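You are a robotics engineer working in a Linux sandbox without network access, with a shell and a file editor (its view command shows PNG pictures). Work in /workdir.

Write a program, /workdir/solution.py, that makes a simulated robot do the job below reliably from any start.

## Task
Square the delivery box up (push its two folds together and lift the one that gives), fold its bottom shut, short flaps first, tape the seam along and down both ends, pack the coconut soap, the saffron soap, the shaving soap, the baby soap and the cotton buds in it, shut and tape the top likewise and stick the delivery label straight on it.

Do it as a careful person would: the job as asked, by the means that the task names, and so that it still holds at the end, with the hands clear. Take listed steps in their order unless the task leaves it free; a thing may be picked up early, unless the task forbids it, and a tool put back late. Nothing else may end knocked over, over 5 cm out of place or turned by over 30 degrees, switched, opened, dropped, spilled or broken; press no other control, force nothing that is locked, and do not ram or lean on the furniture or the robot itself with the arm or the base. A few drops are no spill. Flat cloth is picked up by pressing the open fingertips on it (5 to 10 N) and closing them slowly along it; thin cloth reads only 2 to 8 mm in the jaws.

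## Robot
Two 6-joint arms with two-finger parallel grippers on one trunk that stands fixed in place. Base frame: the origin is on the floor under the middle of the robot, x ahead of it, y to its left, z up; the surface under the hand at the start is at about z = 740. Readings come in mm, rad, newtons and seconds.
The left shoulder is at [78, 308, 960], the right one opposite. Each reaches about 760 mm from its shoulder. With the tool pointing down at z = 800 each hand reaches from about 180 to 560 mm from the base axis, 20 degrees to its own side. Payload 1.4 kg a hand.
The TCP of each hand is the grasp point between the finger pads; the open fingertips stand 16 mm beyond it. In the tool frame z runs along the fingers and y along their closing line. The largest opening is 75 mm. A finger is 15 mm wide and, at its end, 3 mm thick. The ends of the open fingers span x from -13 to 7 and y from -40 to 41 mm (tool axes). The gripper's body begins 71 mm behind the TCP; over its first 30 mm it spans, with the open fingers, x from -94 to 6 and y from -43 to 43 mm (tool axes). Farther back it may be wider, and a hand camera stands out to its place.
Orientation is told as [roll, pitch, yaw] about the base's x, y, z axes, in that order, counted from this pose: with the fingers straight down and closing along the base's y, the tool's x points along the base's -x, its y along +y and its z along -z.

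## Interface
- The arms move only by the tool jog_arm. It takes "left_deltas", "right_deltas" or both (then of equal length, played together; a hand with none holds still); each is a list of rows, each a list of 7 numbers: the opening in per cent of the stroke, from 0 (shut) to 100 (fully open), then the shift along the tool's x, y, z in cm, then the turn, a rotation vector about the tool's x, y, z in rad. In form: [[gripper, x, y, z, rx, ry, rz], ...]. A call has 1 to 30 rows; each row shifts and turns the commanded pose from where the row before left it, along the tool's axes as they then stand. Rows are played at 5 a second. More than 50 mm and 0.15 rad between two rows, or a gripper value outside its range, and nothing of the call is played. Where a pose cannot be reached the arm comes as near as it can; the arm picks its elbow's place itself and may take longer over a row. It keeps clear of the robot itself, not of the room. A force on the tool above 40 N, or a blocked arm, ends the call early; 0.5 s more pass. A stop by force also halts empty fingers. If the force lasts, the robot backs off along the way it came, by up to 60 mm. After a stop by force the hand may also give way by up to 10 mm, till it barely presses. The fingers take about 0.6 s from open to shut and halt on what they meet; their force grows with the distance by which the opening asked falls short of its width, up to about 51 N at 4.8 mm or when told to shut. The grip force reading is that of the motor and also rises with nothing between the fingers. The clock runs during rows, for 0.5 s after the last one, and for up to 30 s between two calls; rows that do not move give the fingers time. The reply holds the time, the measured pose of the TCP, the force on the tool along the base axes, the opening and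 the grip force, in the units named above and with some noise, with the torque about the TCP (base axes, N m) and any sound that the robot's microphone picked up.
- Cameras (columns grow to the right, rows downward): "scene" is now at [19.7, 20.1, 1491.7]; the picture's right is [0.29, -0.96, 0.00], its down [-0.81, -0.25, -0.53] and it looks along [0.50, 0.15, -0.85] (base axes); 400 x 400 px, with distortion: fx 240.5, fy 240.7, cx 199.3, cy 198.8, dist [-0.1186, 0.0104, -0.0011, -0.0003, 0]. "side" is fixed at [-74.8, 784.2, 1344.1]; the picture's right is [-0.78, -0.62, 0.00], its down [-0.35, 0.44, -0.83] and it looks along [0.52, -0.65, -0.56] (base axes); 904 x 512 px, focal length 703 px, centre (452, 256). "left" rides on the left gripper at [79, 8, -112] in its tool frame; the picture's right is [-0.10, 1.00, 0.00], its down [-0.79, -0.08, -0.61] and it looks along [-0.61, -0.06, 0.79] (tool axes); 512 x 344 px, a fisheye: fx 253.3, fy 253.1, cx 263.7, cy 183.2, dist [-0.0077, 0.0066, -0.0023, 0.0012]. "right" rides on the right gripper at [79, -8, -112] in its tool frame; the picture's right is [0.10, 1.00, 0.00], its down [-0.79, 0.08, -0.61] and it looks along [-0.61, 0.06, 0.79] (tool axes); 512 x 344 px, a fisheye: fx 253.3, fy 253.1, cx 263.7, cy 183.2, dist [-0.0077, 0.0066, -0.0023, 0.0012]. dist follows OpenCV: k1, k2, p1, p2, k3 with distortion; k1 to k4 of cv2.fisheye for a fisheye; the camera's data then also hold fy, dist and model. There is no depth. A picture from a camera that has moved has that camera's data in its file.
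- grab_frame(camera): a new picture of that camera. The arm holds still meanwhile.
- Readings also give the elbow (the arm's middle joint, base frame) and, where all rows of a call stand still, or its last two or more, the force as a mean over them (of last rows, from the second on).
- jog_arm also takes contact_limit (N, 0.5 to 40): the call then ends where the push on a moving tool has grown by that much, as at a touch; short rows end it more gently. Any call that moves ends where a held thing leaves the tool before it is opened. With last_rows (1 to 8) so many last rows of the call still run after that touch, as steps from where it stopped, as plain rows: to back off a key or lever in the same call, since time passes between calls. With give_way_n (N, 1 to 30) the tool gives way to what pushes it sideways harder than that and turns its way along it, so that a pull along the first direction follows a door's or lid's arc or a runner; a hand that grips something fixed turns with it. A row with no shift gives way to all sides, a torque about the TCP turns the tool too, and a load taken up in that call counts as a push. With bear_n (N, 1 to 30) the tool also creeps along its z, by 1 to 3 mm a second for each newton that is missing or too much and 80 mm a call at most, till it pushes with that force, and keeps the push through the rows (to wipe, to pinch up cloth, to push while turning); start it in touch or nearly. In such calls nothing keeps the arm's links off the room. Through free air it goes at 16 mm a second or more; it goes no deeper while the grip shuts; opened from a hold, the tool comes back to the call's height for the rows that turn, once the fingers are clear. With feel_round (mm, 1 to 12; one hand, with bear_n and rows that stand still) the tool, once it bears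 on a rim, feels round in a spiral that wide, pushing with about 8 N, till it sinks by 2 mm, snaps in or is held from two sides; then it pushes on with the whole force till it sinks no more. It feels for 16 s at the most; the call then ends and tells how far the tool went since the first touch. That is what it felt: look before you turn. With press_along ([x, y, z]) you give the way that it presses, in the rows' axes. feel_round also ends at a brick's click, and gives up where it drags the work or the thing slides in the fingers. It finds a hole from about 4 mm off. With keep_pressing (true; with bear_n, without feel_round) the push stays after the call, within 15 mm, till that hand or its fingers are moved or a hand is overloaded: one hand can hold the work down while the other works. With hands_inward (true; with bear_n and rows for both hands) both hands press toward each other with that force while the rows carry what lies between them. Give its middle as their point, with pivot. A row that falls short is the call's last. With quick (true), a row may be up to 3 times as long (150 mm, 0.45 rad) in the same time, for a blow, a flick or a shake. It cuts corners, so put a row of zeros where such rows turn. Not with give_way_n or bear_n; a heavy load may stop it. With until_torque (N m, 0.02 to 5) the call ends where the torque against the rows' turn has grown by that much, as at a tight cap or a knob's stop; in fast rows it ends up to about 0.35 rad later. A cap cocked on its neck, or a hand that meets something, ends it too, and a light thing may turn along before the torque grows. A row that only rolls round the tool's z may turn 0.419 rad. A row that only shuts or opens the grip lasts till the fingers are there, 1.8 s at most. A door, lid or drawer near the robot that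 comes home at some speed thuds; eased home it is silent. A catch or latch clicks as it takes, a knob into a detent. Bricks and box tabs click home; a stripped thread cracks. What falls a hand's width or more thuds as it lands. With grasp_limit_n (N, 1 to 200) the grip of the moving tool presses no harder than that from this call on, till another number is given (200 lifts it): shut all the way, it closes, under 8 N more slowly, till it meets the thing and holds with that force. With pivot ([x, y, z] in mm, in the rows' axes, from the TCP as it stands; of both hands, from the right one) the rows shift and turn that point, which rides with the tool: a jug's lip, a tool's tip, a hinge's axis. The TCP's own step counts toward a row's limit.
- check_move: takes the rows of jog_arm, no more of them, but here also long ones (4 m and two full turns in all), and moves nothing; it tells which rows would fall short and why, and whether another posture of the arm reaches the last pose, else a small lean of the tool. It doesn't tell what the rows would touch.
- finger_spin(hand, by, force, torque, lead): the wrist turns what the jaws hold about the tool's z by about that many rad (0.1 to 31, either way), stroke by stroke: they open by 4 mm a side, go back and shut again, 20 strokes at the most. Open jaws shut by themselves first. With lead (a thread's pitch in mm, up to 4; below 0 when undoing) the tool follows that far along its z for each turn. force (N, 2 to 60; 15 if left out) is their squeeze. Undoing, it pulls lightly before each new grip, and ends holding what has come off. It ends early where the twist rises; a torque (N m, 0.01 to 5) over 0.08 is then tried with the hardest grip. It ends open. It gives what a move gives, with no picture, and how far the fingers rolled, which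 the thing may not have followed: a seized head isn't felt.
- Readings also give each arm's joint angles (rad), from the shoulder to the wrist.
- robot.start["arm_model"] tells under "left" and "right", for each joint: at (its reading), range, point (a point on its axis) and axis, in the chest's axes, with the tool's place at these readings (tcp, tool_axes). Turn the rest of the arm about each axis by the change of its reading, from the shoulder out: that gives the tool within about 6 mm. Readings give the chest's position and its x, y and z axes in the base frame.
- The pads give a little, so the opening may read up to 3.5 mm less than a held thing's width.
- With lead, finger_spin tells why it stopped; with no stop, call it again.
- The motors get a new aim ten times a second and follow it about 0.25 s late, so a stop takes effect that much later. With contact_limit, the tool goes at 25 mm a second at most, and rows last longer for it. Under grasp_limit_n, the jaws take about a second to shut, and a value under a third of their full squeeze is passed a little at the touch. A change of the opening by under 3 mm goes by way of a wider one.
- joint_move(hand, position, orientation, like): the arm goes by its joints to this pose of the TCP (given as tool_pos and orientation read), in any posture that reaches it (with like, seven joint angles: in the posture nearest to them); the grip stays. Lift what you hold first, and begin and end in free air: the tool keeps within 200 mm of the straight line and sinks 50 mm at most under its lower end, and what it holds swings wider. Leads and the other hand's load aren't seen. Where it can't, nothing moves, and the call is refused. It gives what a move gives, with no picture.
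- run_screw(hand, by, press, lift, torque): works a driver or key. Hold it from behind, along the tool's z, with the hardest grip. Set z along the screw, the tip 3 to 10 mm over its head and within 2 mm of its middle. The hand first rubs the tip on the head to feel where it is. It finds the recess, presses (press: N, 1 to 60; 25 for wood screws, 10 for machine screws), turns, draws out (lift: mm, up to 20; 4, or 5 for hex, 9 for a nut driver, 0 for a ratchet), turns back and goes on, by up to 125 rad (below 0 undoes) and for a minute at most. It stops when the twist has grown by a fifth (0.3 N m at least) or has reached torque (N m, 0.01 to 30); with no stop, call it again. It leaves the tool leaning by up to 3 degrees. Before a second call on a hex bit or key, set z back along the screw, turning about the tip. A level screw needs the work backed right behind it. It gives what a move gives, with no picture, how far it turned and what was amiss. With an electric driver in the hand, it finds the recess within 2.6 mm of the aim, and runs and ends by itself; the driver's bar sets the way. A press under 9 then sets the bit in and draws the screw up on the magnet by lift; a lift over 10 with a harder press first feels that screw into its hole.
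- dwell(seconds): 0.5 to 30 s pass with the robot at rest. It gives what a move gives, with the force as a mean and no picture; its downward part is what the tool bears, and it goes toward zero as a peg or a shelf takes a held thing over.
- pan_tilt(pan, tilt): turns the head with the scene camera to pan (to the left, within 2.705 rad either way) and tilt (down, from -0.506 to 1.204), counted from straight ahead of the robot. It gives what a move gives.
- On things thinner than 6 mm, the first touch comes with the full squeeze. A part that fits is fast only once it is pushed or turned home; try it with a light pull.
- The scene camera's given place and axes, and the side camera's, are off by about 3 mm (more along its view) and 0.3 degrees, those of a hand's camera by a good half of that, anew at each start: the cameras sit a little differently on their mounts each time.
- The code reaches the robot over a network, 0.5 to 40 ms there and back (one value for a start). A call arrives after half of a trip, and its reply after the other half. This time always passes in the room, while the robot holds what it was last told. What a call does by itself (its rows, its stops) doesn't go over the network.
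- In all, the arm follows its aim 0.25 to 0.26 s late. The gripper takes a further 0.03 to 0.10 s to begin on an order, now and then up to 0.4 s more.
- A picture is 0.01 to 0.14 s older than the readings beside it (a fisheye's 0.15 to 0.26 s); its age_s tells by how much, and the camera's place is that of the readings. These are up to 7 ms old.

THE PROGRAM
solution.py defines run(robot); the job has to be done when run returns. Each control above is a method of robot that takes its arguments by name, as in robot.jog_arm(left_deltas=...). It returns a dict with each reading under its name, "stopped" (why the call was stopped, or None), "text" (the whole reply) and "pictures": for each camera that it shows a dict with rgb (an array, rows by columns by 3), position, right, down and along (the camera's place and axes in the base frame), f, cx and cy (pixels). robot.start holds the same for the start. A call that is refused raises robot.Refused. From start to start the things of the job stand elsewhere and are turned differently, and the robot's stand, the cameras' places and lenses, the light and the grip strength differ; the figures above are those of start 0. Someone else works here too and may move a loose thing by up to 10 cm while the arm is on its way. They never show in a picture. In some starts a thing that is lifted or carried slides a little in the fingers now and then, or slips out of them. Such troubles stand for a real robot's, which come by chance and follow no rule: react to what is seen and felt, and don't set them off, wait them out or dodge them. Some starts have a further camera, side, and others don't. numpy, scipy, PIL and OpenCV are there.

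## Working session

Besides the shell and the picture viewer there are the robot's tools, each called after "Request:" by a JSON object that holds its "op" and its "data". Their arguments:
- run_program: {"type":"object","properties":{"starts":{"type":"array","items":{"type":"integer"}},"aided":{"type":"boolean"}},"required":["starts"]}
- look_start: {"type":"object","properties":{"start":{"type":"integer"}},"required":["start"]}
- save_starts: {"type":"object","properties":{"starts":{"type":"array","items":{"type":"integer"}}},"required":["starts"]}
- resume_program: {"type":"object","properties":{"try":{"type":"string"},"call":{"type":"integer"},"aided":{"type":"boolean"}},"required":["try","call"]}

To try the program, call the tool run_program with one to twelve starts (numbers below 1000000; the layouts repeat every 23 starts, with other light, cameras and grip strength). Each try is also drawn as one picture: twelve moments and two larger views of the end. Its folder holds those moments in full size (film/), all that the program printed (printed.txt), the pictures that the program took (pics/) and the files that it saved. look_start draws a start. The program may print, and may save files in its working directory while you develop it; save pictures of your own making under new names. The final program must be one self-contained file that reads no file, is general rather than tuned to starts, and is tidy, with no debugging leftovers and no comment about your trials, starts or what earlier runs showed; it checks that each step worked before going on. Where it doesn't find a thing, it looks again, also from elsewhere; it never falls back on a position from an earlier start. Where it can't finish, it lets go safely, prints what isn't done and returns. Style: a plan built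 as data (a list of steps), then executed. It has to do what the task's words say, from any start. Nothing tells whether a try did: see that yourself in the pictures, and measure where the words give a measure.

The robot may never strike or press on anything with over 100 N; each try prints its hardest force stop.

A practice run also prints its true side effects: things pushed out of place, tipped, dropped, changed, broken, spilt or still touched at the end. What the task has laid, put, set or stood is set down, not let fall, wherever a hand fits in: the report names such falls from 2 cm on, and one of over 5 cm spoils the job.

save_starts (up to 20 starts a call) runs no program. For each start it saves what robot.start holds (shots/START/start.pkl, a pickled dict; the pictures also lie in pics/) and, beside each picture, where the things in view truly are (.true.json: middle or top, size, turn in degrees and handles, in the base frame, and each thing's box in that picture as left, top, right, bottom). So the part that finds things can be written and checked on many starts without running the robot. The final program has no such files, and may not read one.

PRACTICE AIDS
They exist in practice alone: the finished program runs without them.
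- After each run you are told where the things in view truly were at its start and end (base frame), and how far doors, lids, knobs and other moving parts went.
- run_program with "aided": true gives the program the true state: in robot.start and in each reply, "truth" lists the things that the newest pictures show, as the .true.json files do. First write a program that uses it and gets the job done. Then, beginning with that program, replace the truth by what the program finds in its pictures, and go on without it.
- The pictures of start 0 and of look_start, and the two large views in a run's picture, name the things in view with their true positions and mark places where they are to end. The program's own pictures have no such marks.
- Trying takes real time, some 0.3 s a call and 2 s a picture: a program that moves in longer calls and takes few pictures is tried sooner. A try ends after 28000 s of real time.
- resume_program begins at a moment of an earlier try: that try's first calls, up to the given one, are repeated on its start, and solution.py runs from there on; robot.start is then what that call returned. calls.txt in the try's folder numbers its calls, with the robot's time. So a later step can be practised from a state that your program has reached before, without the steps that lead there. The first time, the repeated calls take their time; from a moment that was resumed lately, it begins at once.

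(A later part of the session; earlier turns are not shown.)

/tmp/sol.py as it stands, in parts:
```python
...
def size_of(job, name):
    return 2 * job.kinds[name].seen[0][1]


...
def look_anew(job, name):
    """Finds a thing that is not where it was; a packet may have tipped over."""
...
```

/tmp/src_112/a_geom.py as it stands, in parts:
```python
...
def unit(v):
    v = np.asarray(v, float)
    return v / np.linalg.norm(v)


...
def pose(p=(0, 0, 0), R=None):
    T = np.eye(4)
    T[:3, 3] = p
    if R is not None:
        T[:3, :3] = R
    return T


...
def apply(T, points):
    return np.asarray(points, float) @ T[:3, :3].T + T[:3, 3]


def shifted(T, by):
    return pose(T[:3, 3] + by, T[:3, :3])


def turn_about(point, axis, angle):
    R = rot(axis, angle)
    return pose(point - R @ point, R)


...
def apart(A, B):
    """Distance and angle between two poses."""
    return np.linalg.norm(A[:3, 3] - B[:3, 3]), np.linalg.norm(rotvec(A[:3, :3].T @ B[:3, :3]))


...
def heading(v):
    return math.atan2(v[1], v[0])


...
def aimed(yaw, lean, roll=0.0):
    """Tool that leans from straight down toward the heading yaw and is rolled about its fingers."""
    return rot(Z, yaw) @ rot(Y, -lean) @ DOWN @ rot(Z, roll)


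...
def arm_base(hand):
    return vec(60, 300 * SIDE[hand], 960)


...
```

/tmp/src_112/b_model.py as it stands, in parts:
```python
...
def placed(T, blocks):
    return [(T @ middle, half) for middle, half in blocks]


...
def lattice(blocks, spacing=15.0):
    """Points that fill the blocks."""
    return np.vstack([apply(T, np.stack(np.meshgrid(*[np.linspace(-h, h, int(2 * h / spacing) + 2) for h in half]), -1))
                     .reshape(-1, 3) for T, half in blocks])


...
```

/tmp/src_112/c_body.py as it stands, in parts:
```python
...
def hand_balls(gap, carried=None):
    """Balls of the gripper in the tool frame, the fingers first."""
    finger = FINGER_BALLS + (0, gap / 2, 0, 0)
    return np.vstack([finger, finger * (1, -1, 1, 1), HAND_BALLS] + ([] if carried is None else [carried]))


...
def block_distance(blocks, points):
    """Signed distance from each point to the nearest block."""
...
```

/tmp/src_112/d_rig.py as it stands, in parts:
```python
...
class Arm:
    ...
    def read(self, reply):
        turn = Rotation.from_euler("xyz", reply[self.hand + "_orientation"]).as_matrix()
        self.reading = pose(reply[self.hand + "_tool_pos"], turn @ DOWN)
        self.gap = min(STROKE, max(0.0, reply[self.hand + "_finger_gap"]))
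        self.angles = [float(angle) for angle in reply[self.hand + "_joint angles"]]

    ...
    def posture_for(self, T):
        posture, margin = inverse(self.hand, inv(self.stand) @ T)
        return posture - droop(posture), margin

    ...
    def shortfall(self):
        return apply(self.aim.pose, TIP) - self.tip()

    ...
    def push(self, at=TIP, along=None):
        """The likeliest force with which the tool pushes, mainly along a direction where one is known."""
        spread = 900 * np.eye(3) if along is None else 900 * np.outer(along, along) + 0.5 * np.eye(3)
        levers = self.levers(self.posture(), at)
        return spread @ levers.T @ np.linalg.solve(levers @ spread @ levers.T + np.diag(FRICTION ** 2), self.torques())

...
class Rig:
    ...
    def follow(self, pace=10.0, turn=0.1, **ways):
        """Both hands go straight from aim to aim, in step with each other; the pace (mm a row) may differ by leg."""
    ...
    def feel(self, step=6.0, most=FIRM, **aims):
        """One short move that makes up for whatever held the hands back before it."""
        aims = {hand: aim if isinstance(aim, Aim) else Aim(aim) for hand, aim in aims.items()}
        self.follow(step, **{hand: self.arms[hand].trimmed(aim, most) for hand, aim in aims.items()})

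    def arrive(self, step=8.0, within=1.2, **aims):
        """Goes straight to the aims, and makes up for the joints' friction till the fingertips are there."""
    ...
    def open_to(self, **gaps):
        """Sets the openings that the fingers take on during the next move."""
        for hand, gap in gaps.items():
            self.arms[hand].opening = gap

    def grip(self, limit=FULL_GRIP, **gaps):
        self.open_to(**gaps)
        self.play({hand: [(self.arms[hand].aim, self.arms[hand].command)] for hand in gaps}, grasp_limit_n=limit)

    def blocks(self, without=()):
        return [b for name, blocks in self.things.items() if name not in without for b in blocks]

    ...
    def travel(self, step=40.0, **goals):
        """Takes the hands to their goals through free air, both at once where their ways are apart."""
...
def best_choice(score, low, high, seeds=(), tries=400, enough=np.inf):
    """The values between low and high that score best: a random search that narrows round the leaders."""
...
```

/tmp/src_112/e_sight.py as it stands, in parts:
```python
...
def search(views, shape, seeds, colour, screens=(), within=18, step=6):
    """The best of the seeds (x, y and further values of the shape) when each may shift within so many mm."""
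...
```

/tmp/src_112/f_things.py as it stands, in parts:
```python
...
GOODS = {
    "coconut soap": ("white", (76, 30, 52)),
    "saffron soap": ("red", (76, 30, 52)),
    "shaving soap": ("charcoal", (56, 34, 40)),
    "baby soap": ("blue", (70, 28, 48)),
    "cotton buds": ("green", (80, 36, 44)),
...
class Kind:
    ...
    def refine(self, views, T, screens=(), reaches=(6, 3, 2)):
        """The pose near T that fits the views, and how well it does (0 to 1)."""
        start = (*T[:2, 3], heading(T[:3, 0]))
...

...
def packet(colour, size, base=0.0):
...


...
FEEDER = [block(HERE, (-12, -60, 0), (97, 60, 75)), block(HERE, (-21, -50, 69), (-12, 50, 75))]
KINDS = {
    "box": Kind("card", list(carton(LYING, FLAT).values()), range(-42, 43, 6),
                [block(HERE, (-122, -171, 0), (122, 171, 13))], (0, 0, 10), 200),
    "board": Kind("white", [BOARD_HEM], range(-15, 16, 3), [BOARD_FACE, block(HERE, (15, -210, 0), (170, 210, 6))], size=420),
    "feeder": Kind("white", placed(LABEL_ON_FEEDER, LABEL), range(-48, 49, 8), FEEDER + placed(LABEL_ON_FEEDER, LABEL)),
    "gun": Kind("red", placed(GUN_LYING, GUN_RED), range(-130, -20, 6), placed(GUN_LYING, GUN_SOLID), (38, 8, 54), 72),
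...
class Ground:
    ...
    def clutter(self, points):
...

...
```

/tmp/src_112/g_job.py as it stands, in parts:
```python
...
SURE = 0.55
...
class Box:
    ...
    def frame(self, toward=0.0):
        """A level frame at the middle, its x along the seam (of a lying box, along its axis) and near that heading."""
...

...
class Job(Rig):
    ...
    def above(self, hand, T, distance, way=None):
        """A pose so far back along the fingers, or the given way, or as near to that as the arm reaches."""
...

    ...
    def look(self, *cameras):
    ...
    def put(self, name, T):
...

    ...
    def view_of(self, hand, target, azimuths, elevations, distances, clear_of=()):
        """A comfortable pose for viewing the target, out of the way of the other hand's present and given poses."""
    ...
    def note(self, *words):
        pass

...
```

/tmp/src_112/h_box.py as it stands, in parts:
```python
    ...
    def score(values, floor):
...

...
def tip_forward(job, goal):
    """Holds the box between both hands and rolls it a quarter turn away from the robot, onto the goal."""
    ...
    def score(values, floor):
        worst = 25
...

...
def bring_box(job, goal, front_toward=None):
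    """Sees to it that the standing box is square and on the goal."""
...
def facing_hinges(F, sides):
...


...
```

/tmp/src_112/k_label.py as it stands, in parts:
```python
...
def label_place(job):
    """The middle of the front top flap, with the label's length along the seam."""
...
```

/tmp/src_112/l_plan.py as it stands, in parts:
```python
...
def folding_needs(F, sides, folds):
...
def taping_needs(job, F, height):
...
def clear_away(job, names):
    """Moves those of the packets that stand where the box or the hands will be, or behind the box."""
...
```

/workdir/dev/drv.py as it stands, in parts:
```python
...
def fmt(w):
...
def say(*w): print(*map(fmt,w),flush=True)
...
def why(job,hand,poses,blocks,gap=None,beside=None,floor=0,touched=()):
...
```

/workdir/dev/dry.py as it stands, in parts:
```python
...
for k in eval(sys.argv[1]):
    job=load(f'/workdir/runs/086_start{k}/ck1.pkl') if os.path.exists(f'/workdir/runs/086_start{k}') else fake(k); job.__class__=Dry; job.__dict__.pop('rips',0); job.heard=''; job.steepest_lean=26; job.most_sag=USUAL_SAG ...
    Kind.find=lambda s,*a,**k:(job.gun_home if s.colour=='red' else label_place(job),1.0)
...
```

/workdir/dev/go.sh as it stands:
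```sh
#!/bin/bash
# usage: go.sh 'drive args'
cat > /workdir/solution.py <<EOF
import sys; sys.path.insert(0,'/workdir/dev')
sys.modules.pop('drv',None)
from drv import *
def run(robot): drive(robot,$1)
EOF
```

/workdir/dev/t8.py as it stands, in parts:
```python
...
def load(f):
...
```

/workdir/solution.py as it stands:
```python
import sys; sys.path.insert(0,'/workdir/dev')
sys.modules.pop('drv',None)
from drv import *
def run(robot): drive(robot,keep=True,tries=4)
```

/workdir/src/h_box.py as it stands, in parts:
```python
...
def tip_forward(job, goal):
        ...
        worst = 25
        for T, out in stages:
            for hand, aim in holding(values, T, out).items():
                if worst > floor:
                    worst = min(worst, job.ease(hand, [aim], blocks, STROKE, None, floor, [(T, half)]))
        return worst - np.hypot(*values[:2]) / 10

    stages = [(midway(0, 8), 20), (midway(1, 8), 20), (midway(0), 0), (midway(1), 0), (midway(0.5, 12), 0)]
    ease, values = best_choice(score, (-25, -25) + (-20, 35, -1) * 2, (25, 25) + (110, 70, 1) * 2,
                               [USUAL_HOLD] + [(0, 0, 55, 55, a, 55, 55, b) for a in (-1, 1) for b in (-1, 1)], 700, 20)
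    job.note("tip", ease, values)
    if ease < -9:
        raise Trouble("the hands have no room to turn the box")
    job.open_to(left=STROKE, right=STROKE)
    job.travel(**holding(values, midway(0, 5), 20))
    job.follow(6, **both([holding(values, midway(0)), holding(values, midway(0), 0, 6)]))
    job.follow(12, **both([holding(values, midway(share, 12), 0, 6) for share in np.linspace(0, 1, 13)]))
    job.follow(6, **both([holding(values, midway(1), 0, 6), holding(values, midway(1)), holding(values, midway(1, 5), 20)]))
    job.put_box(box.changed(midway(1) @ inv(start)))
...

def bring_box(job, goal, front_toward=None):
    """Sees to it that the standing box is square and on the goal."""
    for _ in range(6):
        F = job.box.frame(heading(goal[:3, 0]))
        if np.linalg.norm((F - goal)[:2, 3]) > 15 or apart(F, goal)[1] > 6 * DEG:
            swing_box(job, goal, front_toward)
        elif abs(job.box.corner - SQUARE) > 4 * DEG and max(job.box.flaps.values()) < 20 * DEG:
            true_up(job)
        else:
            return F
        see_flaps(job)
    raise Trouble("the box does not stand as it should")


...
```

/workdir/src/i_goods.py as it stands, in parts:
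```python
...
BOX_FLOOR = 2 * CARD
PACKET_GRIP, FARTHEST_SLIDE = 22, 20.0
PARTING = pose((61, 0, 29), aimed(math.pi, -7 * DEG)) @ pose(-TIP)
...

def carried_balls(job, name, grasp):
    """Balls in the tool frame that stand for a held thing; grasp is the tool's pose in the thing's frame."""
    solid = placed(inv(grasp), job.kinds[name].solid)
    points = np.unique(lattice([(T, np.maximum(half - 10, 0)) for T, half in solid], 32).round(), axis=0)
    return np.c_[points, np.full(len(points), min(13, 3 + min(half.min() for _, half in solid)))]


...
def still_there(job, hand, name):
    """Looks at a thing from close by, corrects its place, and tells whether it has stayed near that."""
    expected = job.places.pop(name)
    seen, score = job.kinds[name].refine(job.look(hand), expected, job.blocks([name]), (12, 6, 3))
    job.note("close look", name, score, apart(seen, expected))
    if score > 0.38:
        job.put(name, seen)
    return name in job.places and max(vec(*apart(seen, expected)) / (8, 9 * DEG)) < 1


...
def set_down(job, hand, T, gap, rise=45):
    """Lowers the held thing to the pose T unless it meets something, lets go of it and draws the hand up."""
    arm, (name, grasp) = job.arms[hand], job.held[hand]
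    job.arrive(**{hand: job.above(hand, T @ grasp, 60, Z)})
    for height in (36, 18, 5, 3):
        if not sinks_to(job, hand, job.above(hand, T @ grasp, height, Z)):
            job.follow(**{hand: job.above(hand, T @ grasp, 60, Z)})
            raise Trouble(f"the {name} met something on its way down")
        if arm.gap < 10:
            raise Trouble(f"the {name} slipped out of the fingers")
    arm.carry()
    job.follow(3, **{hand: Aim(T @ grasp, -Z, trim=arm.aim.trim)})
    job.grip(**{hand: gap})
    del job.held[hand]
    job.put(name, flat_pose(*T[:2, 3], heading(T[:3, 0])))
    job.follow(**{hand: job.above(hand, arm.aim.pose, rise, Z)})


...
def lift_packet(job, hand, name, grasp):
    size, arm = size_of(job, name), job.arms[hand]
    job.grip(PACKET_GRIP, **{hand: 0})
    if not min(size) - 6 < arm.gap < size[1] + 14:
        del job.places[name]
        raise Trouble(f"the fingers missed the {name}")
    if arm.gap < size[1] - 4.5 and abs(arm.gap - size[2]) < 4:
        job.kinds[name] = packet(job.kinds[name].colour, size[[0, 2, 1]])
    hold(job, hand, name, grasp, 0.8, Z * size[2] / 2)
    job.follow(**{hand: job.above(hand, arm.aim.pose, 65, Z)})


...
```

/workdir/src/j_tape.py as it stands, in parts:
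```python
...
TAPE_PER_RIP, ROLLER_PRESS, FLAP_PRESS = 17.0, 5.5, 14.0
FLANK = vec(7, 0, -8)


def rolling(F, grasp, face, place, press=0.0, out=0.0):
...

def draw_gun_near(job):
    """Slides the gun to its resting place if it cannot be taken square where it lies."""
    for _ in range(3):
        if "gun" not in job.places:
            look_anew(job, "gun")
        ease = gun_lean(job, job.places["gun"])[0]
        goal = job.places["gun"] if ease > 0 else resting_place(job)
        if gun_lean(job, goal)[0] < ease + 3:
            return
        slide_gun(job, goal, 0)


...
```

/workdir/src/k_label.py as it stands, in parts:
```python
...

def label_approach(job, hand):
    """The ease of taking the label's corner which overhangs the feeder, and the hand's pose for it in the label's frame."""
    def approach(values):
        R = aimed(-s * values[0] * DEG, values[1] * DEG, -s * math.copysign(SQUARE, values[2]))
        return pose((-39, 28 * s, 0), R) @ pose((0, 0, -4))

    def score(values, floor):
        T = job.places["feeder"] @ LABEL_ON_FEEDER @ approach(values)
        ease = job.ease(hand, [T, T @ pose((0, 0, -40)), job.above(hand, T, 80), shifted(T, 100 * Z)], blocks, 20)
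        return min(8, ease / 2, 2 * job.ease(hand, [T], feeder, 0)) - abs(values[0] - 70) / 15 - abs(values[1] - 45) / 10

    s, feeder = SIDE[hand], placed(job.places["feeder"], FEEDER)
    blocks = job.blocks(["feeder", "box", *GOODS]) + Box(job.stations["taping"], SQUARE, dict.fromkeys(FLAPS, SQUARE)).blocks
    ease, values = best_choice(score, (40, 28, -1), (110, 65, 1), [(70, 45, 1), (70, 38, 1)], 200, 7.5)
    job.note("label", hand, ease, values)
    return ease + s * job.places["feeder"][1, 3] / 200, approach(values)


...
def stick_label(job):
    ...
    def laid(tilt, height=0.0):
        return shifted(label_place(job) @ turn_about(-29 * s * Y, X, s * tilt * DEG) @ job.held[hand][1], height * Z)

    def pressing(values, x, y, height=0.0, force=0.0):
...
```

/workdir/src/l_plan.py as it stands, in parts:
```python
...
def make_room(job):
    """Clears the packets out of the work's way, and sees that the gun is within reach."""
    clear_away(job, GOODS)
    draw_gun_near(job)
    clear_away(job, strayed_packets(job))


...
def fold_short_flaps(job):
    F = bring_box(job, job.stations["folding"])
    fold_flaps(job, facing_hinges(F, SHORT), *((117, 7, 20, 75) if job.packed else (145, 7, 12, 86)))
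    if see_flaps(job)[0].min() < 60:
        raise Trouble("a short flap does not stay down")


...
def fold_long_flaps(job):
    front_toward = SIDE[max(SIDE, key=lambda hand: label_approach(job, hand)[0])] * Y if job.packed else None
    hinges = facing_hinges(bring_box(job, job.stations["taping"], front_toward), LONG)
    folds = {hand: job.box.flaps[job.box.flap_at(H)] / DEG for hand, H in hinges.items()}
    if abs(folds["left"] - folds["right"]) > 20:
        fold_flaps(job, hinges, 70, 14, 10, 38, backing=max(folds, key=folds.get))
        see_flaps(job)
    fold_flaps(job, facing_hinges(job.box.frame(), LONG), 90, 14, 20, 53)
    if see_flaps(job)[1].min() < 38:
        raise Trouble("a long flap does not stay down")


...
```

View /workdir/view/a.jpg

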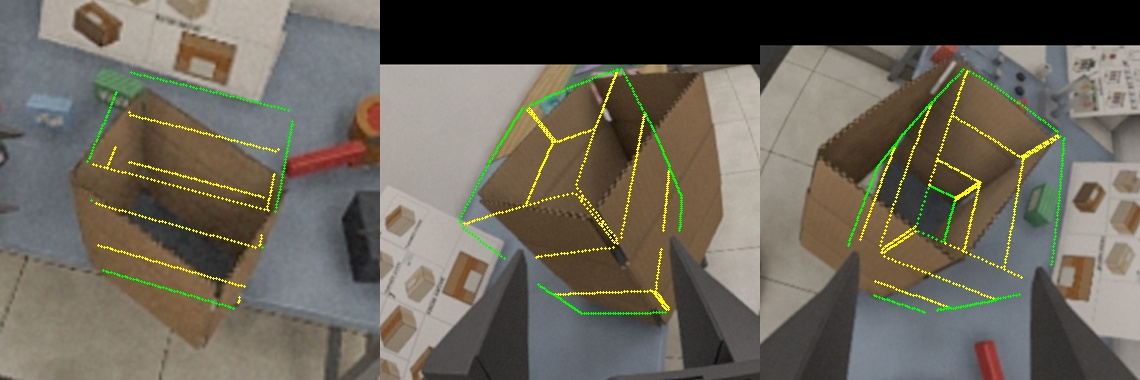

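```bash
cd /workdir; . dev/st.sh; for R in 111 112; do for d in runs/${R}_start*; do s=${d##*start}; echo "$s/$((s%23)): $(st $s 12 6 | grep -o "tip [^]]*\]\|box [^]]*\]" | awk '/^tip/{printf "tip %s (%s %s) r %s %s ",$2,$3,$4,$7,$10} /^box/{printf "%s %s %s | ",$3,$4,$5}')"; done; done; cat > /tmp/b.py <<'E'
from t8 import *
import h_box
class Stop(Exception): pass
def bc(score,low,high,seeds,*a):
    for rl,rr in((-1,-1),(-1,1)):
        lo=list(low); hi=list(high); lo[4]=hi[4]=rl; lo[7]=hi[7]=rr
        sd=[np.r_[s[:4],rl,s[5:7],rr] for s in seeds]
        r=best_choice(score,lo,hi,sd,*a); e=job.ease; o=[]
        job.ease=lambda *a,**k:(o.append(why(job,*a,**k)),e(*a,**k))[1]; score(r[1],-np.inf); del job.ease
        say(r[0],r[1],' '.join(o))
    raise Stop
h_box.best_choice=bc
for s in (82,85):
    job=load(f'/workdir/runs/112_start{s}/ck4.pkl')
    try: tip_forward(job,job.stations['folding'])
    except Stop: pass
E
dev/py /tmp/b.py; grep -n "USUAL_HOLD =" src/*.py;  grep -n "def best_choice" -A26 src/d_rig.py
```

```text
46/0: tip 20 ([5.3 25) r -0.97 -0.81] [0 5 0 | tip 20 ([-2.8 25) r -0.93 -0.79] [-6 3 -1 | 
47/1: tip 20 ([6.5 5.1) r -1.0 -0.52] [0 2 -2 | tip 21 ([1.6 25) r -0.37 -0.94] [-9 3 -1 | 
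51/5: tip 17 ([5.5 -6.7) r -0.97 -0.69] [-3 1 0 | tip 21 ([9.8 -16) r -0.49 -0.43] [-3 1 0 | 
55/9: tip 6.0 ([25 -11) r 0.59 -0.18] [1 1 -1 | tip 20 ([-0.51 -6.9) r -0.81 -0.10] [-5 1 -1 | 
57/11: tip -2.4 ([-13 23) r -1.0 -0.65] [-4 -1 0 | tip -1.7 ([-8.2 24) r -0.90 -0.96] 
58/12: tip 20 ([-2.2 25) r -1.0 -0.91] [-1 -1 -1 | tip 21 ([-14 -6.6) r -0.42 -0.85] [1 2 2 | 
59/13: 
60/14: tip 19 ([-6.8 1.2) r -0.61 -0.81] [-2 1 -1 | tip 20 ([-9.8 -8.6) r -0.36 -0.32] [-1 1 2 | 
63/17: tip 17 ([13 20) r -0.55 -0.62] [-2 1 0 | tip 22 ([-9.6 -9.5) r -0.08 -0.81] [-13 1 8 | 
66/20: tip 17 ([15 -5.8) r -1.0 -0.96] [-6 6 6 | tip 15 ([20 -12) r -0.73 -0.68] [-5 4 0 | 
67/21: tip 20 ([-13 18) r -0.96 -0.98] [1 0 -1 | tip 22 ([-8.4 1.7) r -1.0 -0.62] [-25 1 5 | 
68/22: tip 20 ([-0.33 7.1) r -0.93 -0.81] [0 2 0 | tip 22 ([-0.52 -5.1) r -0.63 -0.63] [3 1 4 | 
71/2: tip 19 ([23 -10) r -0.81 -0.64] [-3 -1 0 | tip 20 ([8.1 -15) r -0.84 -0.89] [-7 -1 0 | 
72/3: tip 12 ([2.7 6.9) r -0.56 -0.85] [-4 4 1 | tip 20 ([-3.6 2.5) r -1.0 -1.0] [-10 4 9 | 
73/4: tip 11 ([0.05 3.0) r -0.90 -0.80] [-1 2 0 | tip 22 ([-11 10) r -0.93 -0.44] [-2 2 0 | 
75/6: 
76/7: tip 14 ([1.8 23) r -0.97 -0.80] [2 4 0 | tip 20 ([-2.1 2.6) r -0.74 -0.01] [0 2 0 | 
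77/8: tip 9.6 ([25 -8.0) r 0.23 -0.98] [4 2 -1 | tip 16 ([12 -18) r 0.22 -0.79] [-2 3 -1 | 
80/11: tip 18 ([20 11) r -0.90 -0.05] [-1 1 0 | tip 20 ([-9.8 14) r -0.89 -0.28] [1 0 0 | 
82/13: 
84/15: tip 19 ([10 20) r -0.74 -0.79] [-2 2 1 | tip 21 ([-5.3 3.6) r -0.17 -0.39] [-4 -1 0 | 
85/16: tip 19 ([7.8 -4.4) r -0.19 -0.09] [-1 -1 0 | tip 21 ([-7.8 -10.0) r -0.36 -0.94] [-2 0 1 | 
90/21: tip 23 ([10 23) r -0.91 -0.72] [-4 -1 -1 | tip 21 ([-1.7 -5.2) r -0.94 -0.87] [-2 -1 3 | 
91/22: tip 20 ([9.1 12) r -0.45 -0.82] [1 0 0 | tip 22 ([-0.52 -5.1) r -0.63 -0.63] [-1 1 2 | 
17 [9.6 8.4 74 49 -1.0 56 52 -1.0] l 23:baby soap/44 r 23:feeder/62 l 18:q4 r 26:q4 l 19:table/18 r 25:feeder/63 l 26:q4 r 27:touched/43 l 44:touched/63 r 26:touched/43
7.4 [0.58 4.7 73 52 -1.0 65 40 1.0] l 19:baby soap/44 r 19:q4 l 14:q4 r 14:q6 l 13:table/18 r 18:q4 l 22:q4 r 8:q6 l 54:touched/63 r 8:q6
17 [5.7 20 78 52 -1.0 60 49 -1.0] l 25:coconut soap/38 r 20:feeder/62 l 19:q4 r 20:q4 l 21:coconut soap/39 r 20:touched/44 l 28:q4 r 20:touched/43 l 53:touched/63 r 20:touched/44
9.8 [6.3 18 78 54 -1.0 69 44 1.0] l 23:coconut soap/38 r 14:q4 l 19:q4 r 18:q6 l 17:coconut soap/39 r 13:q4 l 29:q4 r 12:q6 l 52:q5 r 12:q6
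src/h_box.py:16:USUAL_HOLD = (10, 25, 71, 58, -1, 56, 48, -1)
397:def best_choice(score, low, high, seeds=(), tries=400, enough=np.inf):
398-    """The values between low and high that score best: a random search that narrows round the leaders."""
399-    random, low, high = np.random.default_rng(0), vec(*low), vec(*high)
400-    leaders = []
401-    for attempt in range(tries):
402-        if attempt < len(seeds):
403-            values = np.clip(seeds[attempt], low, high)
404-        elif attempt < tries // 4:
405-            values = random.uniform(low, high)
406-        else:
407-            left = 1 - attempt / tries
408-            parent = leaders[int(random.uniform() * left * len(leaders))][1]
409-            spread = (high - low) * (0.03 + 0.25 * left) * random.uniform(0.2, 1)
410-            values = np.clip(parent + spread * random.normal(size=len(low)) * (random.uniform(size=len(low)) < 0.6), low, high)
411-        floor = leaders[-1][0] if len(leaders) == 8 else -np.inf
412-        leaders = sorted(leaders + [(score(values, floor), values)], key=lambda leader: -leader[0])[:8]
413-        if leaders[0][0] >= enough:
414-            break
415-    return leaders[0]
```

```bash
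cd /workdir; cat dev/ed.py; cat > /tmp/e.py <<'E'
import re
def sub(f,a,b):
    p=f'/workdir/src/{f}.py'; s=open(p).read(); assert s.count(a)==1,(f,a,s.count(a)); open(p,'w').write(s.replace(a,b))
sub('h_box','''    ease, values = best_choice(score, (-25, -25) + (-20, 35, -1) * 2, (25, 25) + (110, 70, 1) * 2,
                               [USUAL_HOLD] + [(0, 0, 55, 55, a, 55, 55, b) for a in (-1, 1) for b in (-1, 1)], 700, 20)
''','''    seeds = [USUAL_HOLD] + [(5, 10, pitch, 50, a, 57, 50, b) for pitch, a, b in ((74, -1, -1), (55, -1, -1), (55, 1, -1), (70, -1, 1))]
    ease, values = best_choice(score, (-25, -25) + (-20, 35, -1) * 2, (25, 25) + (110, 70, -1) * 2, seeds, 700, 20)
    if ease < 5:
        rolled = best_choice(score, (-25, -25) + (-20, 35, -1) * 2, (25, 25) + (110, 70, 1) * 2, seeds, 700, 20)
        ease, values = rolled if rolled[0] > ease + 3 else (ease, values)
''')
sub('h_box','''def bring_box(job, goal, front_toward=None):
    """Sees to it that the standing box is square and on the goal."""
    for _ in range(6):
        F = job.box.frame(heading(goal[:3, 0]))
        if np.linalg.norm((F - goal)[:2, 3]) > 15 or apart(F, goal)[1] > 6 * DEG:
''','''def bring_box(job, goal, needs=lambda F: (), front_toward=None):
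    """Sees to it that the standing box is square, and so near the goal that the hands reach what they need there."""
    for _ in range(6):
        F = job.box.frame(heading(goal[:3, 0]))
        off = max(np.linalg.norm((F - goal)[:2, 3]) / 15, apart(F, goal)[1] / (6 * DEG))
        if off > 1 or off > 0.3 and any(job.arms[hand].posture_for(aim.pose)[1] < -0.01 for hand, aims, *_ in needs(F) for aim in aims):
''')
sub('l_plan','''    F = bring_box(job, job.stations["folding"])
''','''    F = bring_box(job, job.stations["folding"], lambda F: folding_needs(F, SHORT, (-22, 0)))
''')
sub('l_plan','''    hinges = facing_hinges(bring_box(job, job.stations["taping"], front_toward), LONG)
''','''    hinges = facing_hinges(bring_box(job, job.stations["taping"], lambda F: taping_needs(job, F, 0 * Z), front_toward), LONG)
''')
sub('i_goods','''def carried_balls(''','''def tipped(job, name):
    """The packet as it would be on its other long side."""
    return packet(job.kinds[name].colour, size_of(job, name)[[0, 2, 1]])


def carried_balls(''')
sub('i_goods','''    expected = job.places.pop(name)
    seen, score = job.kinds[name].refine(job.look(hand), expected, job.blocks([name]), (12, 6, 3))
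    job.note("close look", name, score, apart(seen, expected))
''','''    expected, views = job.places.pop(name), job.look(hand)
    seen, score = job.kinds[name].refine(views, expected, job.blocks([name]), (12, 6, 3))
    job.note("close look", name, score, apart(seen, expected))
    if name in GOODS and score < 0.65:
        other, fit = tipped(job, name).refine(views, expected, job.blocks([name]), (12, 6, 3))
        job.note("|", "tipped", fit)
        if fit > max(0.7, score + 0.2):
            job.kinds[name] = tipped(job, name)
            job.put(name, other)
            return False
''')
sub('i_goods','''    if arm.gap < size[1] - 4.5 and abs(arm.gap - size[2]) < 4:
        job.kinds[name] = packet(job.kinds[name].colour, size[[0, 2, 1]])
''','''    job.note("|", "gap", arm.gap - size[1])
    if abs(arm.gap + PAD_GIVE - size[2]) < min(3, abs(arm.gap + PAD_GIVE - size[1])):
        job.kinds[name] = tipped(job, name)
''')
sub('i_goods','PACKET_GRIP, FARTHEST_SLIDE = 22, 20.0','PACKET_GRIP, FARTHEST_SLIDE, PAD_GIVE = 22, 20.0, 1.0')
sub('i_goods','''    job.grip(**{hand: gap})
    del job.held[hand]''','''    job.grip(**{hand: min(STROKE, max(gap, arm.gap + 7))})
    del job.held[hand]''')
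sub('j_tape','''def draw_gun_near(job):
''','''def nudge_feeder(job):
    """Pushes the label feeder a little by its far corner, if it stands right in front of a gun that lies out of reach."""
    def pushing(values, distance):
        place = job.places["feeder"]
        T = pose(apply(place, (*FEEDER_CORNER, values[1])), place[:3, :3] @ aimed(45 * DEG, values[0] * DEG, math.pi * (values[2] > 0)))
        T = T @ pose(-TIP)
        touch = next(far for far in range(-50, 90) if
                     (block_distance(job.things["feeder"], apply(T, fingers[:, :3]) + far * way) < fingers[:, 3]).any())
        return shifted(T, (touch + distance) * way)

    def score(values, floor):
        poses = [pushing(values, -14), job.above("right", pushing(values, -14), 60, Z), pushing(values, FEEDER_NUDGE)]
        ease = min(job.ease("right", poses, job.blocks(["feeder"]), 56), 4 * job.ease("right", poses[:2], job.things["feeder"], 56))
        return min(20, ease) - abs(values[0]) / 5 - values[1] / 20

    arm, home, fingers = job.arms["right"], job.feeder_home, hand_balls(56)[:2 * len(FINGER_BALLS)]
    way, gun = home[:3, :3] @ unit(-X - Y), job.gun_home
    beyond = np.linalg.norm((gun[:3, 3] - arm_base("right"))[:2]) - GUN_REACH
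    free = block_distance(job.things["feeder"], lattice(placed(shifted(gun, -max(0, beyond) * X), KINDS["gun"].solid), 15)).min()
    there = lattice(placed(shifted(home, FEEDER_NUDGE * way + 5 * Z), FEEDER), 20)
    job.note("feeder", beyond, free, block_distance(job.blocks(["feeder", "table", "box"]), there).min(), job.clutter(there).min())
    if beyond < 0 or free > 0 or min(block_distance(job.blocks(["feeder", "table", "box"]), there).min(), job.clutter(there).min()) < 0:
        return
    for share in (0.7, 1, 1):
        left = FEEDER_NUDGE - np.linalg.norm(((job.places["feeder"] - home) @ FEEDER[0][0])[:2, 3])
        if left < 5:
            return
        ease, values = best_choice(score, (-10, 30, -1), (30, 55, 1), [(0, 40, -1), (0, 40, 1)], 80)
        job.note("nudge", left, ease, values)
        job.open_to(right=56)
        job.travel(right=job.above("right", pushing(values, -14), 60, Z))
        job.arrive(right=pushing(values, -14))
        for distance in [*np.linspace(0, share * left, 6), share * left]:
            job.feel(right=pushing(values, distance))
            job.note("|", arm.shortfall() @ way, arm.push() @ way)
        back = pushing(values, share * left - 14)
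        job.follow(right=[back, job.above("right", back, 60, Z)])
        job.put("feeder", shifted(job.places["feeder"], share * left * way))
        job.open_to(right=STROKE)
        job.travel(right=job.view_of("right", job.places["feeder"][:3, 3] + 75 * Z, (100, 260), (60, 88), (230, 300)))
        seen, fit = job.kinds["feeder"].refine(job.look("right"), job.places["feeder"], job.blocks(["feeder"]))
        job.note("feeder seen", fit, apart(seen, job.places["feeder"]))
        job.put("feeder", seen) if fit > SURE else look_anew(job, "feeder")


def draw_gun_near(job):
''')
sub('j_tape','FLANK = vec(7, 0, -8)\n','FLANK = vec(7, 0, -8)\nGUN_REACH, FEEDER_CORNER, FEEDER_NUDGE = 630.0, (97, 60), 39.0\n')
sub('l_plan','''    clear_away(job, GOODS)
    draw_gun_near(job)''','''    nudge_feeder(job)
    clear_away(job, GOODS)
    draw_gun_near(job)''')
E
python3 /tmp/e.py; grep -n "gun_home" src/g_job.py; grep -n "def view_of" -A24 src/g_job.py; grep -n "def arm_base" -A3 src/*.py; sed -n 262,290p src/g_job.py; sed -n 31,54p src/f_things.py
```

```text
def sub(f,a,b):
    f=f if '/' in f else '/workdir/src/'+f.replace('.py','')+'.py'; s=open(f).read(); assert s.count(a)==1,(f,a,s.count(a)); open(f,'w').write(s.replace(a,b))
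def cut(f,a,b,new):
    "replace from the start of a up to the start of b (None: end)"
    f=f if '/' in f else '/workdir/src/'+f.replace('.py','')+'.py'; s=open(f).read(); assert s.count(a)==1,(f,a,s.count(a)); i=s.index(a); j=len(s) if b is None else s.index(b,i+len(a)); open(f,'w').write(s[:i]+new+s[j:])
57:        self.spare_map = self.gun_home = None
276:    job.gun_home = job.places["gun"]
117:    def view_of(self, hand, target, azimuths, elevations, distances, clear_of=()):
118-        """A comfortable pose for viewing the target, out of the way of the other hand's present and given poses."""
119-        blocks, beside = self.blocks(), self.other(hand).swept([self.other(hand).tool(), *clear_of])
120-
121-        def score(values, floor):
122-            T = viewpoint(hand, target, *values)
123-            return min(30, self.ease(hand, [T], blocks, STROKE, beside, floor)) - abs(values[3]) / 30
124-
125-        low, high = np.transpose([azimuths, elevations, distances, (-110, 110)])
126-        ease, values = best_choice(score, low, high, [(low + high) / 2], tries=250, enough=28)
127-        if ease < 5:
128-            raise Trouble(f"the {hand} camera has no place to look from")
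129-        return viewpoint(hand, target, *values)
130-
131-    def stand_back(self, *hands, clear_of=()):
132-        """Draws the hands back to either side of the box, their cameras toward it."""
133-        target = self.box.pose[:3, 3] + Z * 10
134-        self.travel(**{hand: self.view_of(hand, target, sorted(SIDE[hand] * vec(65, 135)), (32, 56), (370, 450), clear_of)
135-                       for hand in hands})
136-
137-    def watch_box(self):
138-        self.stand_back(*SIDE)
139-        return self.look("scene", *SIDE)
140-
141-    def see_box(self, views=None, loose=(), rigid=False):
src/a_geom.py:117:def arm_base(hand):
src/a_geom.py-118-    return vec(60, 300 * SIDE[hand], 960)
src/a_geom.py-119-
src/a_geom.py-120-
        share = calibrate(arm, own, job.box.blocks)
        arm.aim = Aim(arm.tool())
        job.note(hand, share, arm.zeros / DEG)
        if share < SURE:
            raise Trouble(f"the {hand} camera's views do not agree")
        views += own
    map_bench(job, views)
    for spot in ((-90, 310, 0), (130, 290, 0)):
        job.travel(left=job.view_of("left", job.box.pose[:3, 3] + spot, (90, 270), (62, 88), (270, 360)))
        views += job.look("left")
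    job.travel(left=PARKED["left"])
    map_bench(job, views)
    for name in ("feeder", "gun", *GOODS):
        job.locate(name, views)
    job.gun_home = job.places["gun"]
    map_bench(job, views)

    def shape(self, values):
        return placed(flat_pose(*values), self.seen)

    def refine(self, views, T, screens=(), reaches=(6, 3, 2)):
        """The pose near T that fits the views, and how well it does (0 to 1)."""
        start = (*T[:2, 3], heading(T[:3, 0]))
        values, share = settle(views, self.shape, start, vec(10, 10, 0.2), self.colour, screens, reaches)
        return flat_pose(*values), (share + contrast(views, self.shape(values), self.colour, screens)[0]) / 2

    def find(self, views, screens=(), where=True, count=6):
        """The pose that fits the views best of all on the given part of the bench, and how well it does."""
        results = [(HERE, 0.0)]
        for place in patches(views, self.colour, self.patch[2], self.size, count, where):
            seeing = nearest_views(views, vec(*place, TABLE + self.patch[2]), screens)[:4] or views[:1]
            seeds = [np.r_[place - (rot(Z, yaw * DEG) @ self.patch)[:2], yaw * DEG] for yaw in self.yaws]
            _, values = search(seeing[:3], self.shape, seeds, self.colour, screens, 6 * max(5, round(self.size / 20)))
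            T, score = self.refine(seeing, flat_pose(*values), screens)
            if nearest_views(seeing, apply(T, self.patch), screens):
                results.append((T, score))
            if results[-1][1] > 0.72:
                break
        return max(results, key=lambda result: result[1])
```

```bash
cd /workdir; cat > /tmp/b.py <<'E'
from ed import *
sub('g_job','self.spare_map = self.gun_home = None','self.spare_map = self.gun_home = self.feeder_home = None')
sub('g_job','    job.gun_home = job.places["gun"]\n','    job.gun_home, job.feeder_home = job.places["gun"], job.places["feeder"]\n')
sub('/workdir/dev/dry.py','job.gun_home=job.places["gun"];','job.gun_home=job.places["gun"]; job.feeder_home=job.places["feeder"];')
from t8 import *
import j_tape
class Stop(Exception): pass
rows=[]
for f in sorted(glob.glob('/workdir/runs/11[12]_start*/ck2.pkl'))+glob.glob('/workdir/runs/092_start6/ck2.pkl'):
    job=load(f); job.feeder_home=job.places['feeder']; s=int(f.split('start')[1].split('/')[0])
    def note(*w):
        if w[1]>-20: rows.append((s%23,*w))
        raise Stop
    job.note=note
    try: nudge_feeder(job)
    except Stop: pass
for r in sorted(rows): say(*r)
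E
dev/py /tmp/b.py
```

```text
1 feeder 1.7 112 56 495
3 feeder -18 113 64 495
6 feeder 114 1.4 91 495
6 feeder 115 0.29 91 495
13 feeder 86 23 76 11
13 feeder 88 23 45 495
14 feeder -19 133 64 495
15 feeder 53 103 70 495
16 feeder 89 58 49 495
20 feeder 1.2 78 46 495
22 feeder 45 149 94 38
22 feeder 47 150 90 495
```

```bash
cd /workdir; sed -i 's/if beyond < 0 or free > 0 or/if beyond < 0 or free > 12 or/' src/j_tape.py; (timeout 400 dev/py dev/dry.py "[6]" "nudge,feeder,rest,slide,gun lean,label,tip" > /tmp/d1.txt 2>&1 &  timeout 400 dev/py dev/dry.py "[13]" "swing,tip" > /tmp/d2.txt 2>&1; wait); cat /tmp/d1.txt /tmp/d2.txt
```

```text
    feeder 115 0.59 91 495
    nudge 39 -207 [30 54 -1.0]
6 FAILED step 2: Trouble('the right hand cannot reach [ 639. -168.  808.]') make_room:134 nudge_feeder:137 arrive:254 follow:235 order:122
    tip 18 [14 25 79 58 -1.0 61 51 -1.0]
    swing (-285 -60 28 -48 24 28 -666 -249) right
    tip 20 [7.8 1.9 78 55 -1.0 65 49 -1.0]
    tip 21 [12 -6.3 80 55 -1.0 63 52 -1.0]
    swing (-147 24 28 12 30 -95 -196 -643) left
    swing (-91 29 28 28) left
    swing (5 -3 9 12) right
13 ok calls 601 pics 166 t 1188 cpu 69 {'heave': 8}
```

```bash
cd /workdir; cat > /tmp/b.py <<'E'
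from ed import *
sub('j_tape','''        T = pose(apply(place, (*FEEDER_CORNER, values[1])), place[:3, :3] @ aimed(45 * DEG, values[0] * DEG, math.pi * (values[2] > 0)))
        T = T @ pose(-TIP)
''','''        T = place @ pose((*FEEDER_SIDE, values[1]), aimed(0, values[0] * DEG, math.copysign(SQUARE, values[2]))) @ pose(-TIP)
''')
sub('j_tape','FEEDER_CORNER, FEEDER_NUDGE = 630.0, (97, 60), 39.0','FEEDER_SIDE, FEEDER_NUDGE = 630.0, (66, 60), 39.0')
sub('j_tape','unit(-X - Y), job.gun_home','unit(-0.45 * X - Y), job.gun_home')
sub('j_tape','a little by its far corner,','a little to the right,')
sub('j_tape','(-10, 30, -1), (30, 55, 1), [(0, 40, -1), (0, 40, 1)], 80)','(0, 30, -1), (45, 50, 1), [(20, 40, -1), (20, 40, 1)], 80)')
E
dev/py /tmp/b.py; cat > /tmp/b.py <<'E'
from t8 import *
import j_tape
class Stop(Exception): pass
job=load('/workdir/runs/112_start75/ck2.pkl'); job.feeder_home=job.places['feeder']
def bc(score,*a):
    for v in [(l,40,r) for r in(-1,1) for l in (10,20,30,40)]+[best_choice(score,*a)[1]]:
        e=job.ease; o=[]
        job.ease=lambda *a,**k:(o.append(why(job,*a,**k)),o.append(fmt(a[1][0][:3,0])+fmt(a[1][0][:3,3])) if len(o)==1 else 0,e(*a,**k))[2]; r=score(vec(*v),-np.inf); del job.ease
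        say(r,v,' '.join(o))
    raise Stop
j_tape.best_choice=bc
try: nudge_feeder(job)
except Stop: pass
E
dev/py /tmp/b.py
```

```text
   64 feeder 114 1.4 82 495
-966 (10 40 -1) r -47:reach -29:reach -7:reach [-0.10 -0.99 -0.00][620 -143 796] r -47:reach -29:reach
-177 (20 40 -1) r -8:reach 11:reach 31:table/1 [-0.10 -0.99 -0.00][618 -143 795] r -8:reach 11:reach
5.6 (30 40 -1) r 14:box/0 21:reach 26:table/1 [-0.10 -0.99 -0.00][615 -142 794] r 12:feeder/23 18:feeder/1
-0.39 (40 40 -1) r 10:box/0 57:reach 22:table/1 [-0.10 -0.99 -0.00][613 -141 792] r 12:feeder/15 16:feeder/1
-705 (10 40 1) r -34:reach -16:reach 2:reach [0.10 0.99 -0.00][635 -117 796] r -34:reach -16:reach
-67 (20 40 1) r -2:reach 5:reach 18:box/20 [0.10 0.99 -0.00][639 -105 795] r -2:reach 5:reach
-7.5 (30 40 1) r 12:q6 12:q6 14:box/20 [0.10 0.99 -0.00][637 -105 794] r 0:feeder/36 12:q6
-63 (40 40 1) r 14:q6 14:q6 10:box/20 [0.10 0.99 -0.00][634 -105 792] r -13:feeder/37 14:q6
12 [30 47 -0.75] r 20:box/0 20:reach 33:table/1 [-0.10 -0.99 -0.00][615 -142 800] r 12:feeder/21 20:reach
```

```bash
cd /workdir; cat > /tmp/b.py <<'E'
from ed import *
sub('j_tape','aimed(0, values[0] * DEG, math.copysign(SQUARE, values[2]))','aimed(0, values[0] * DEG, -SQUARE)')
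sub('j_tape','(0, 30, -1), (45, 50, 1), [(20, 40, -1), (20, 40, 1)], 80)','(10, 30), (45, 46), [(30, 42)], 60)')
E
dev/py /tmp/b.py; timeout 400 dev/py dev/dry.py "[6]" "nudge,feeder,rest,slide,gun lean,label,tip"
```

```text
    feeder 115 0.59 82 495
    nudge 39 11 [30 46]
    nudge 12 13 [25 37]
    rest -4.6 [-112 -25 -8.3 23]
    slide 1.6 [-24 55 -0.10 0.94 0.02 0.00]
    tip 16 [15 7.8 74 49 -1.0 53 54 -1.0]
    gun lean 3.6 24
    rest 1.3 [-111 1.3 4.8 22]
    tip 20 [9.6 2.0 77 50 -1.0 50 62 -1.0]
    tip 22 [3.0 -12 75 52 -1.0 49 61 -1.0]
    label left 7.7 [67 44 -1.0]
    label right 8.0 [70 45 1.0]
    gun lean 5.2 22
    rest 1.3 [-111 1.3 4.8 22]
    slide 6.1 [-26 50 1.3 -16 -0.03 0.00]
    label right 8.0 [70 45 1.0]
    label 1.0 0.00 [0.00 0.00]
6 ok calls 624 pics 168 t 1227 cpu 68 {'heave': 6}
```

```bash
cd /workdir; cat > dev/near.py <<'E'
"""near misses in a run's logs"""
import re,glob,sys
for d in sorted(glob.glob(f'/workdir/runs/{sys.argv[1]}_start*')):
    s=int(d.split('start')[1]); out=[]; step=0
    for l in open(d+'/log.txt'):
        if l.startswith('STEP'): step=int(l.split()[1])
        m=re.search(r' box (\S+) \[(\S+) (\S+) (\S+) (\d+)',l)
        if m and step>0 and (float(m[1])<.66 or abs(int(m[2]))+abs(int(m[3]))>16 or abs(int(m[4]))>6): out.append(f'{step}:box{m[1]}({m[2]},{m[3]},{m[4]})')
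        m=re.search(r' hold (\D+) (\S+) \[(\S+) \S+ (\S+)\] \[\S+ (\S+)',l)
        if m and (float(m[2])<.42 or abs(float(m[3]))+abs(float(m[4]))>13 or abs(float(m[5]))>7): out.append(f'{step}:hold {m[1][:3]}{m[2]}({m[3]},{m[4]},{m[5]})')
        m=re.search(r' (helper|tip|slide|gun lean|slot|trap) (-\S+|[0-2]\.\d+)',l)
        if m: out.append(f'{step}:{m[1]} {m[2]}')
        m=re.search(r' short by (\S+)',l)
        if m and float(m[1])>8: out.append(f'{step}:short {m[1]}')
        m=re.search(r' label (\d\S+ \S+ \[.*\])',l)
        if m: out.append('L'+m[1])
    print(f'{s}/{s%23}',*out)
E
python3 dev/near.py 112; python3 dev/near.py 111
```

```text
71/2 3:box0.85(-7,-27,-3) 15:hold sha0.67(3.1,-0.63,-7.7) 27:box0.65(-10,0,1) L0.86 0.93 [-0.67 -1.1]
72/3 3:box0.92(-2,-28,-3) 7:hold gun0.37(1.7,-5.7,0.64) 12:box0.89(-10,4,9) 15:hold sha0.60(4.7,0.71,-13) L0.91 0.54 [0.71 -0.16]
73/4 3:box0.92(-2,-18,-2) L0.95 1.6 [0.52 -0.04]
75/6 2:slide -11 2:slide -2.1 2:slide -40 2:slide -40 2:slide -104 2:slide -67 2:slide -258 2:slide -361
76/7 3:box0.87(-6,-19,-3) 15:hold sha0.40(-2.1,-2.6,4.0) 17:hold cot0.31(1.5,-1.6,-0.84) L0.90 0.62 [0.92 -2.5]
77/8 L0.90 3.4 [1.9 -0.26]
80/11 3:box0.88(-5,-23,-3) 22:hold gun0.40(0.34,-0.20,0.21) 27:hold lab0.95(3.2,-1.9,-23) L0.90 -0.19 [0.39 0.04]
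82/13 3:box0.93(-2,-20,-3)
84/15 3:box0.98(-13,12,-16) 3:box0.94(-5,-29,-3) 15:hold sha0.71(-5.9,3.9,7.2) 27:hold lab0.93(-1.8,-3.1,8.7) L0.92 0.76 [1.1 1.7]
85/16 2:slide -5.1 3:box0.94(-4,-21,-3) 4:box0.52(-48,10,-21) 4:box0.70(-39,8,-23) 15:hold sha0.61(-0.95,5.3,-22) L0.93 -0.47 [3.4 -1.0]
90/21 3:box0.93(1,-23,-3) 7:gun lean 2.8 24:hold gun0.40(5.7,0.47,-2.4) L0.93 2.4 [3.7 1.5]
91/22 17:hold cot0.52(-14,-0.97,10) 17:hold cot0.35(1.3,-3.6,2.5) L0.88 2.0 [2.9 0.33]
46/0 3:box0.94(-1,-24,-3) L0.98 0.80 [0.48 0.21]
47/1 3:box0.89(0,-19,-3) 22:box0.74(10,-8,-3) L0.86 2.4 [0.23 -0.08]
51/5 3:box0.89(-4,-23,-3) 8:hold gun0.39(0.33,2.4,0.52) 22:hold gun0.38(1.1,0.47,0.25) L0.94 -0.68 [0.98 2.8]
55/9 3:box0.78(-7,-11,-1) 10:box0.65(0,0,-1) 10:hold gun0.40(2.8,-2.2,2.6) 22:hold gun0.40(1.1,1.3,1.6) L0.87 -0.96 [2.4 2.3]
57/11 3:box0.92(-4,-20,-3) 7:hold gun0.36(0.62,0.13,-0.74) 8:hold gun0.37(7.0,-0.76,-0.50) 10:hold gun0.38(3.3,0.89,-2.2) 10:hold gun0.37(-1.2,3.2,-3.6) 12:tip -2.4 12:tip -1.7 12:tip -1.7 12:tip -1.6
58/12 3:box0.91(-5,-29,-3) L0.85 2.6 [3.2 -0.26]
59/13 3:box0.96(-2,19,0) 3:box0.95(0,21,0) 3:box0.96(-3,30,0)
60/14 3:box0.92(-4,-25,-3) 15:hold sha0.60(5.0,-0.17,-7.3) L0.90 0.97 [3.2 0.40]
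63/17 3:box0.93(-3,-23,-3) 12:box0.94(-13,1,8) 15:hold sha0.63(0.76,-1.2,-8.1) 22:hold gun0.41(0.77,2.1,-1.3) L0.96 3.0 [3.1 1.7]
66/20 3:box0.93(-4,-19,-3) L0.94 -2.0 [-2.9 -7.8]
67/21 3:box0.92(-7,-24,-3) 12:box0.90(-25,1,5) 15:hold sha0.69(-3.2,0.41,7.3) 16:slot -17 16:slot -17 17:slot -45 17:slot -46 17:slot -46 17:slot -47
68/22 2:slide 2.5
```

```bash
cd /workdir; grep -h "label tilt" -B3 runs/111_start{51,55,66}/log.txt | grep -v box | cut -c1-100; for s in 51 55 66; do grep -h " label \(left\|right\)" runs/111_start$s/log.txt | tail -1; done; cat > /tmp/b.py <<'E'
from ed import *
sub('k_label','''        return shifted(label_place(job) @ turn_about(-29 * s * Y, X, s * tilt * DEG) @ job.held[hand][1], height * Z)
''','''        place = label_place(job) @ pose(R=rot(Z, s * LABEL_TWIST))
        return shifted(place @ turn_about(-29 * s * Y, X, s * tilt * DEG) @ job.held[hand][1], height * Z)
''')
sub('k_label','''

def label_approach(''','''
# Held by a corner, the label turns by about this much as it is pressed flat.
LABEL_TWIST = 1.2 * DEG


def label_approach(''')
E
dev/py /tmp/b.py; python3 dev/build.py; dev/go.sh "keep=True,tries=4"; dev/py -c "import drv"; cp -r src /tmp/src_113
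```

```text
   917 label gap 0.20 
   923 hold label 0.92 [2.3 0.17 0.63] [-0.29 -3.9 -2.5] [0.26 -0.18 0.67] 
   923 label tilt 20 25 [99 47] 
--
   1037 label gap 0.30 
   1042 hold label 0.98 [1.3 -0.10 -6.7] [0.14 4.0 -1.1] [-0.61 0.07 -0.42] 
   1042 label tilt 10 23 [105 50] 
--
   965 label gap 0.50 
   970 hold label 0.97 [0.79 -0.15 -6.1] [1.5 6.1 1.2] [0.05 0.08 0.60] 
   970 label tilt 18 23 [105 50] 
   904 label left 0.27 [92 45 0.82] 
   1024 label left 8.0 [70 45 1.0] 
   953 label right 7.6 [65 44 0.77] 
3067 lines; unused [] undefined [] long 4
```

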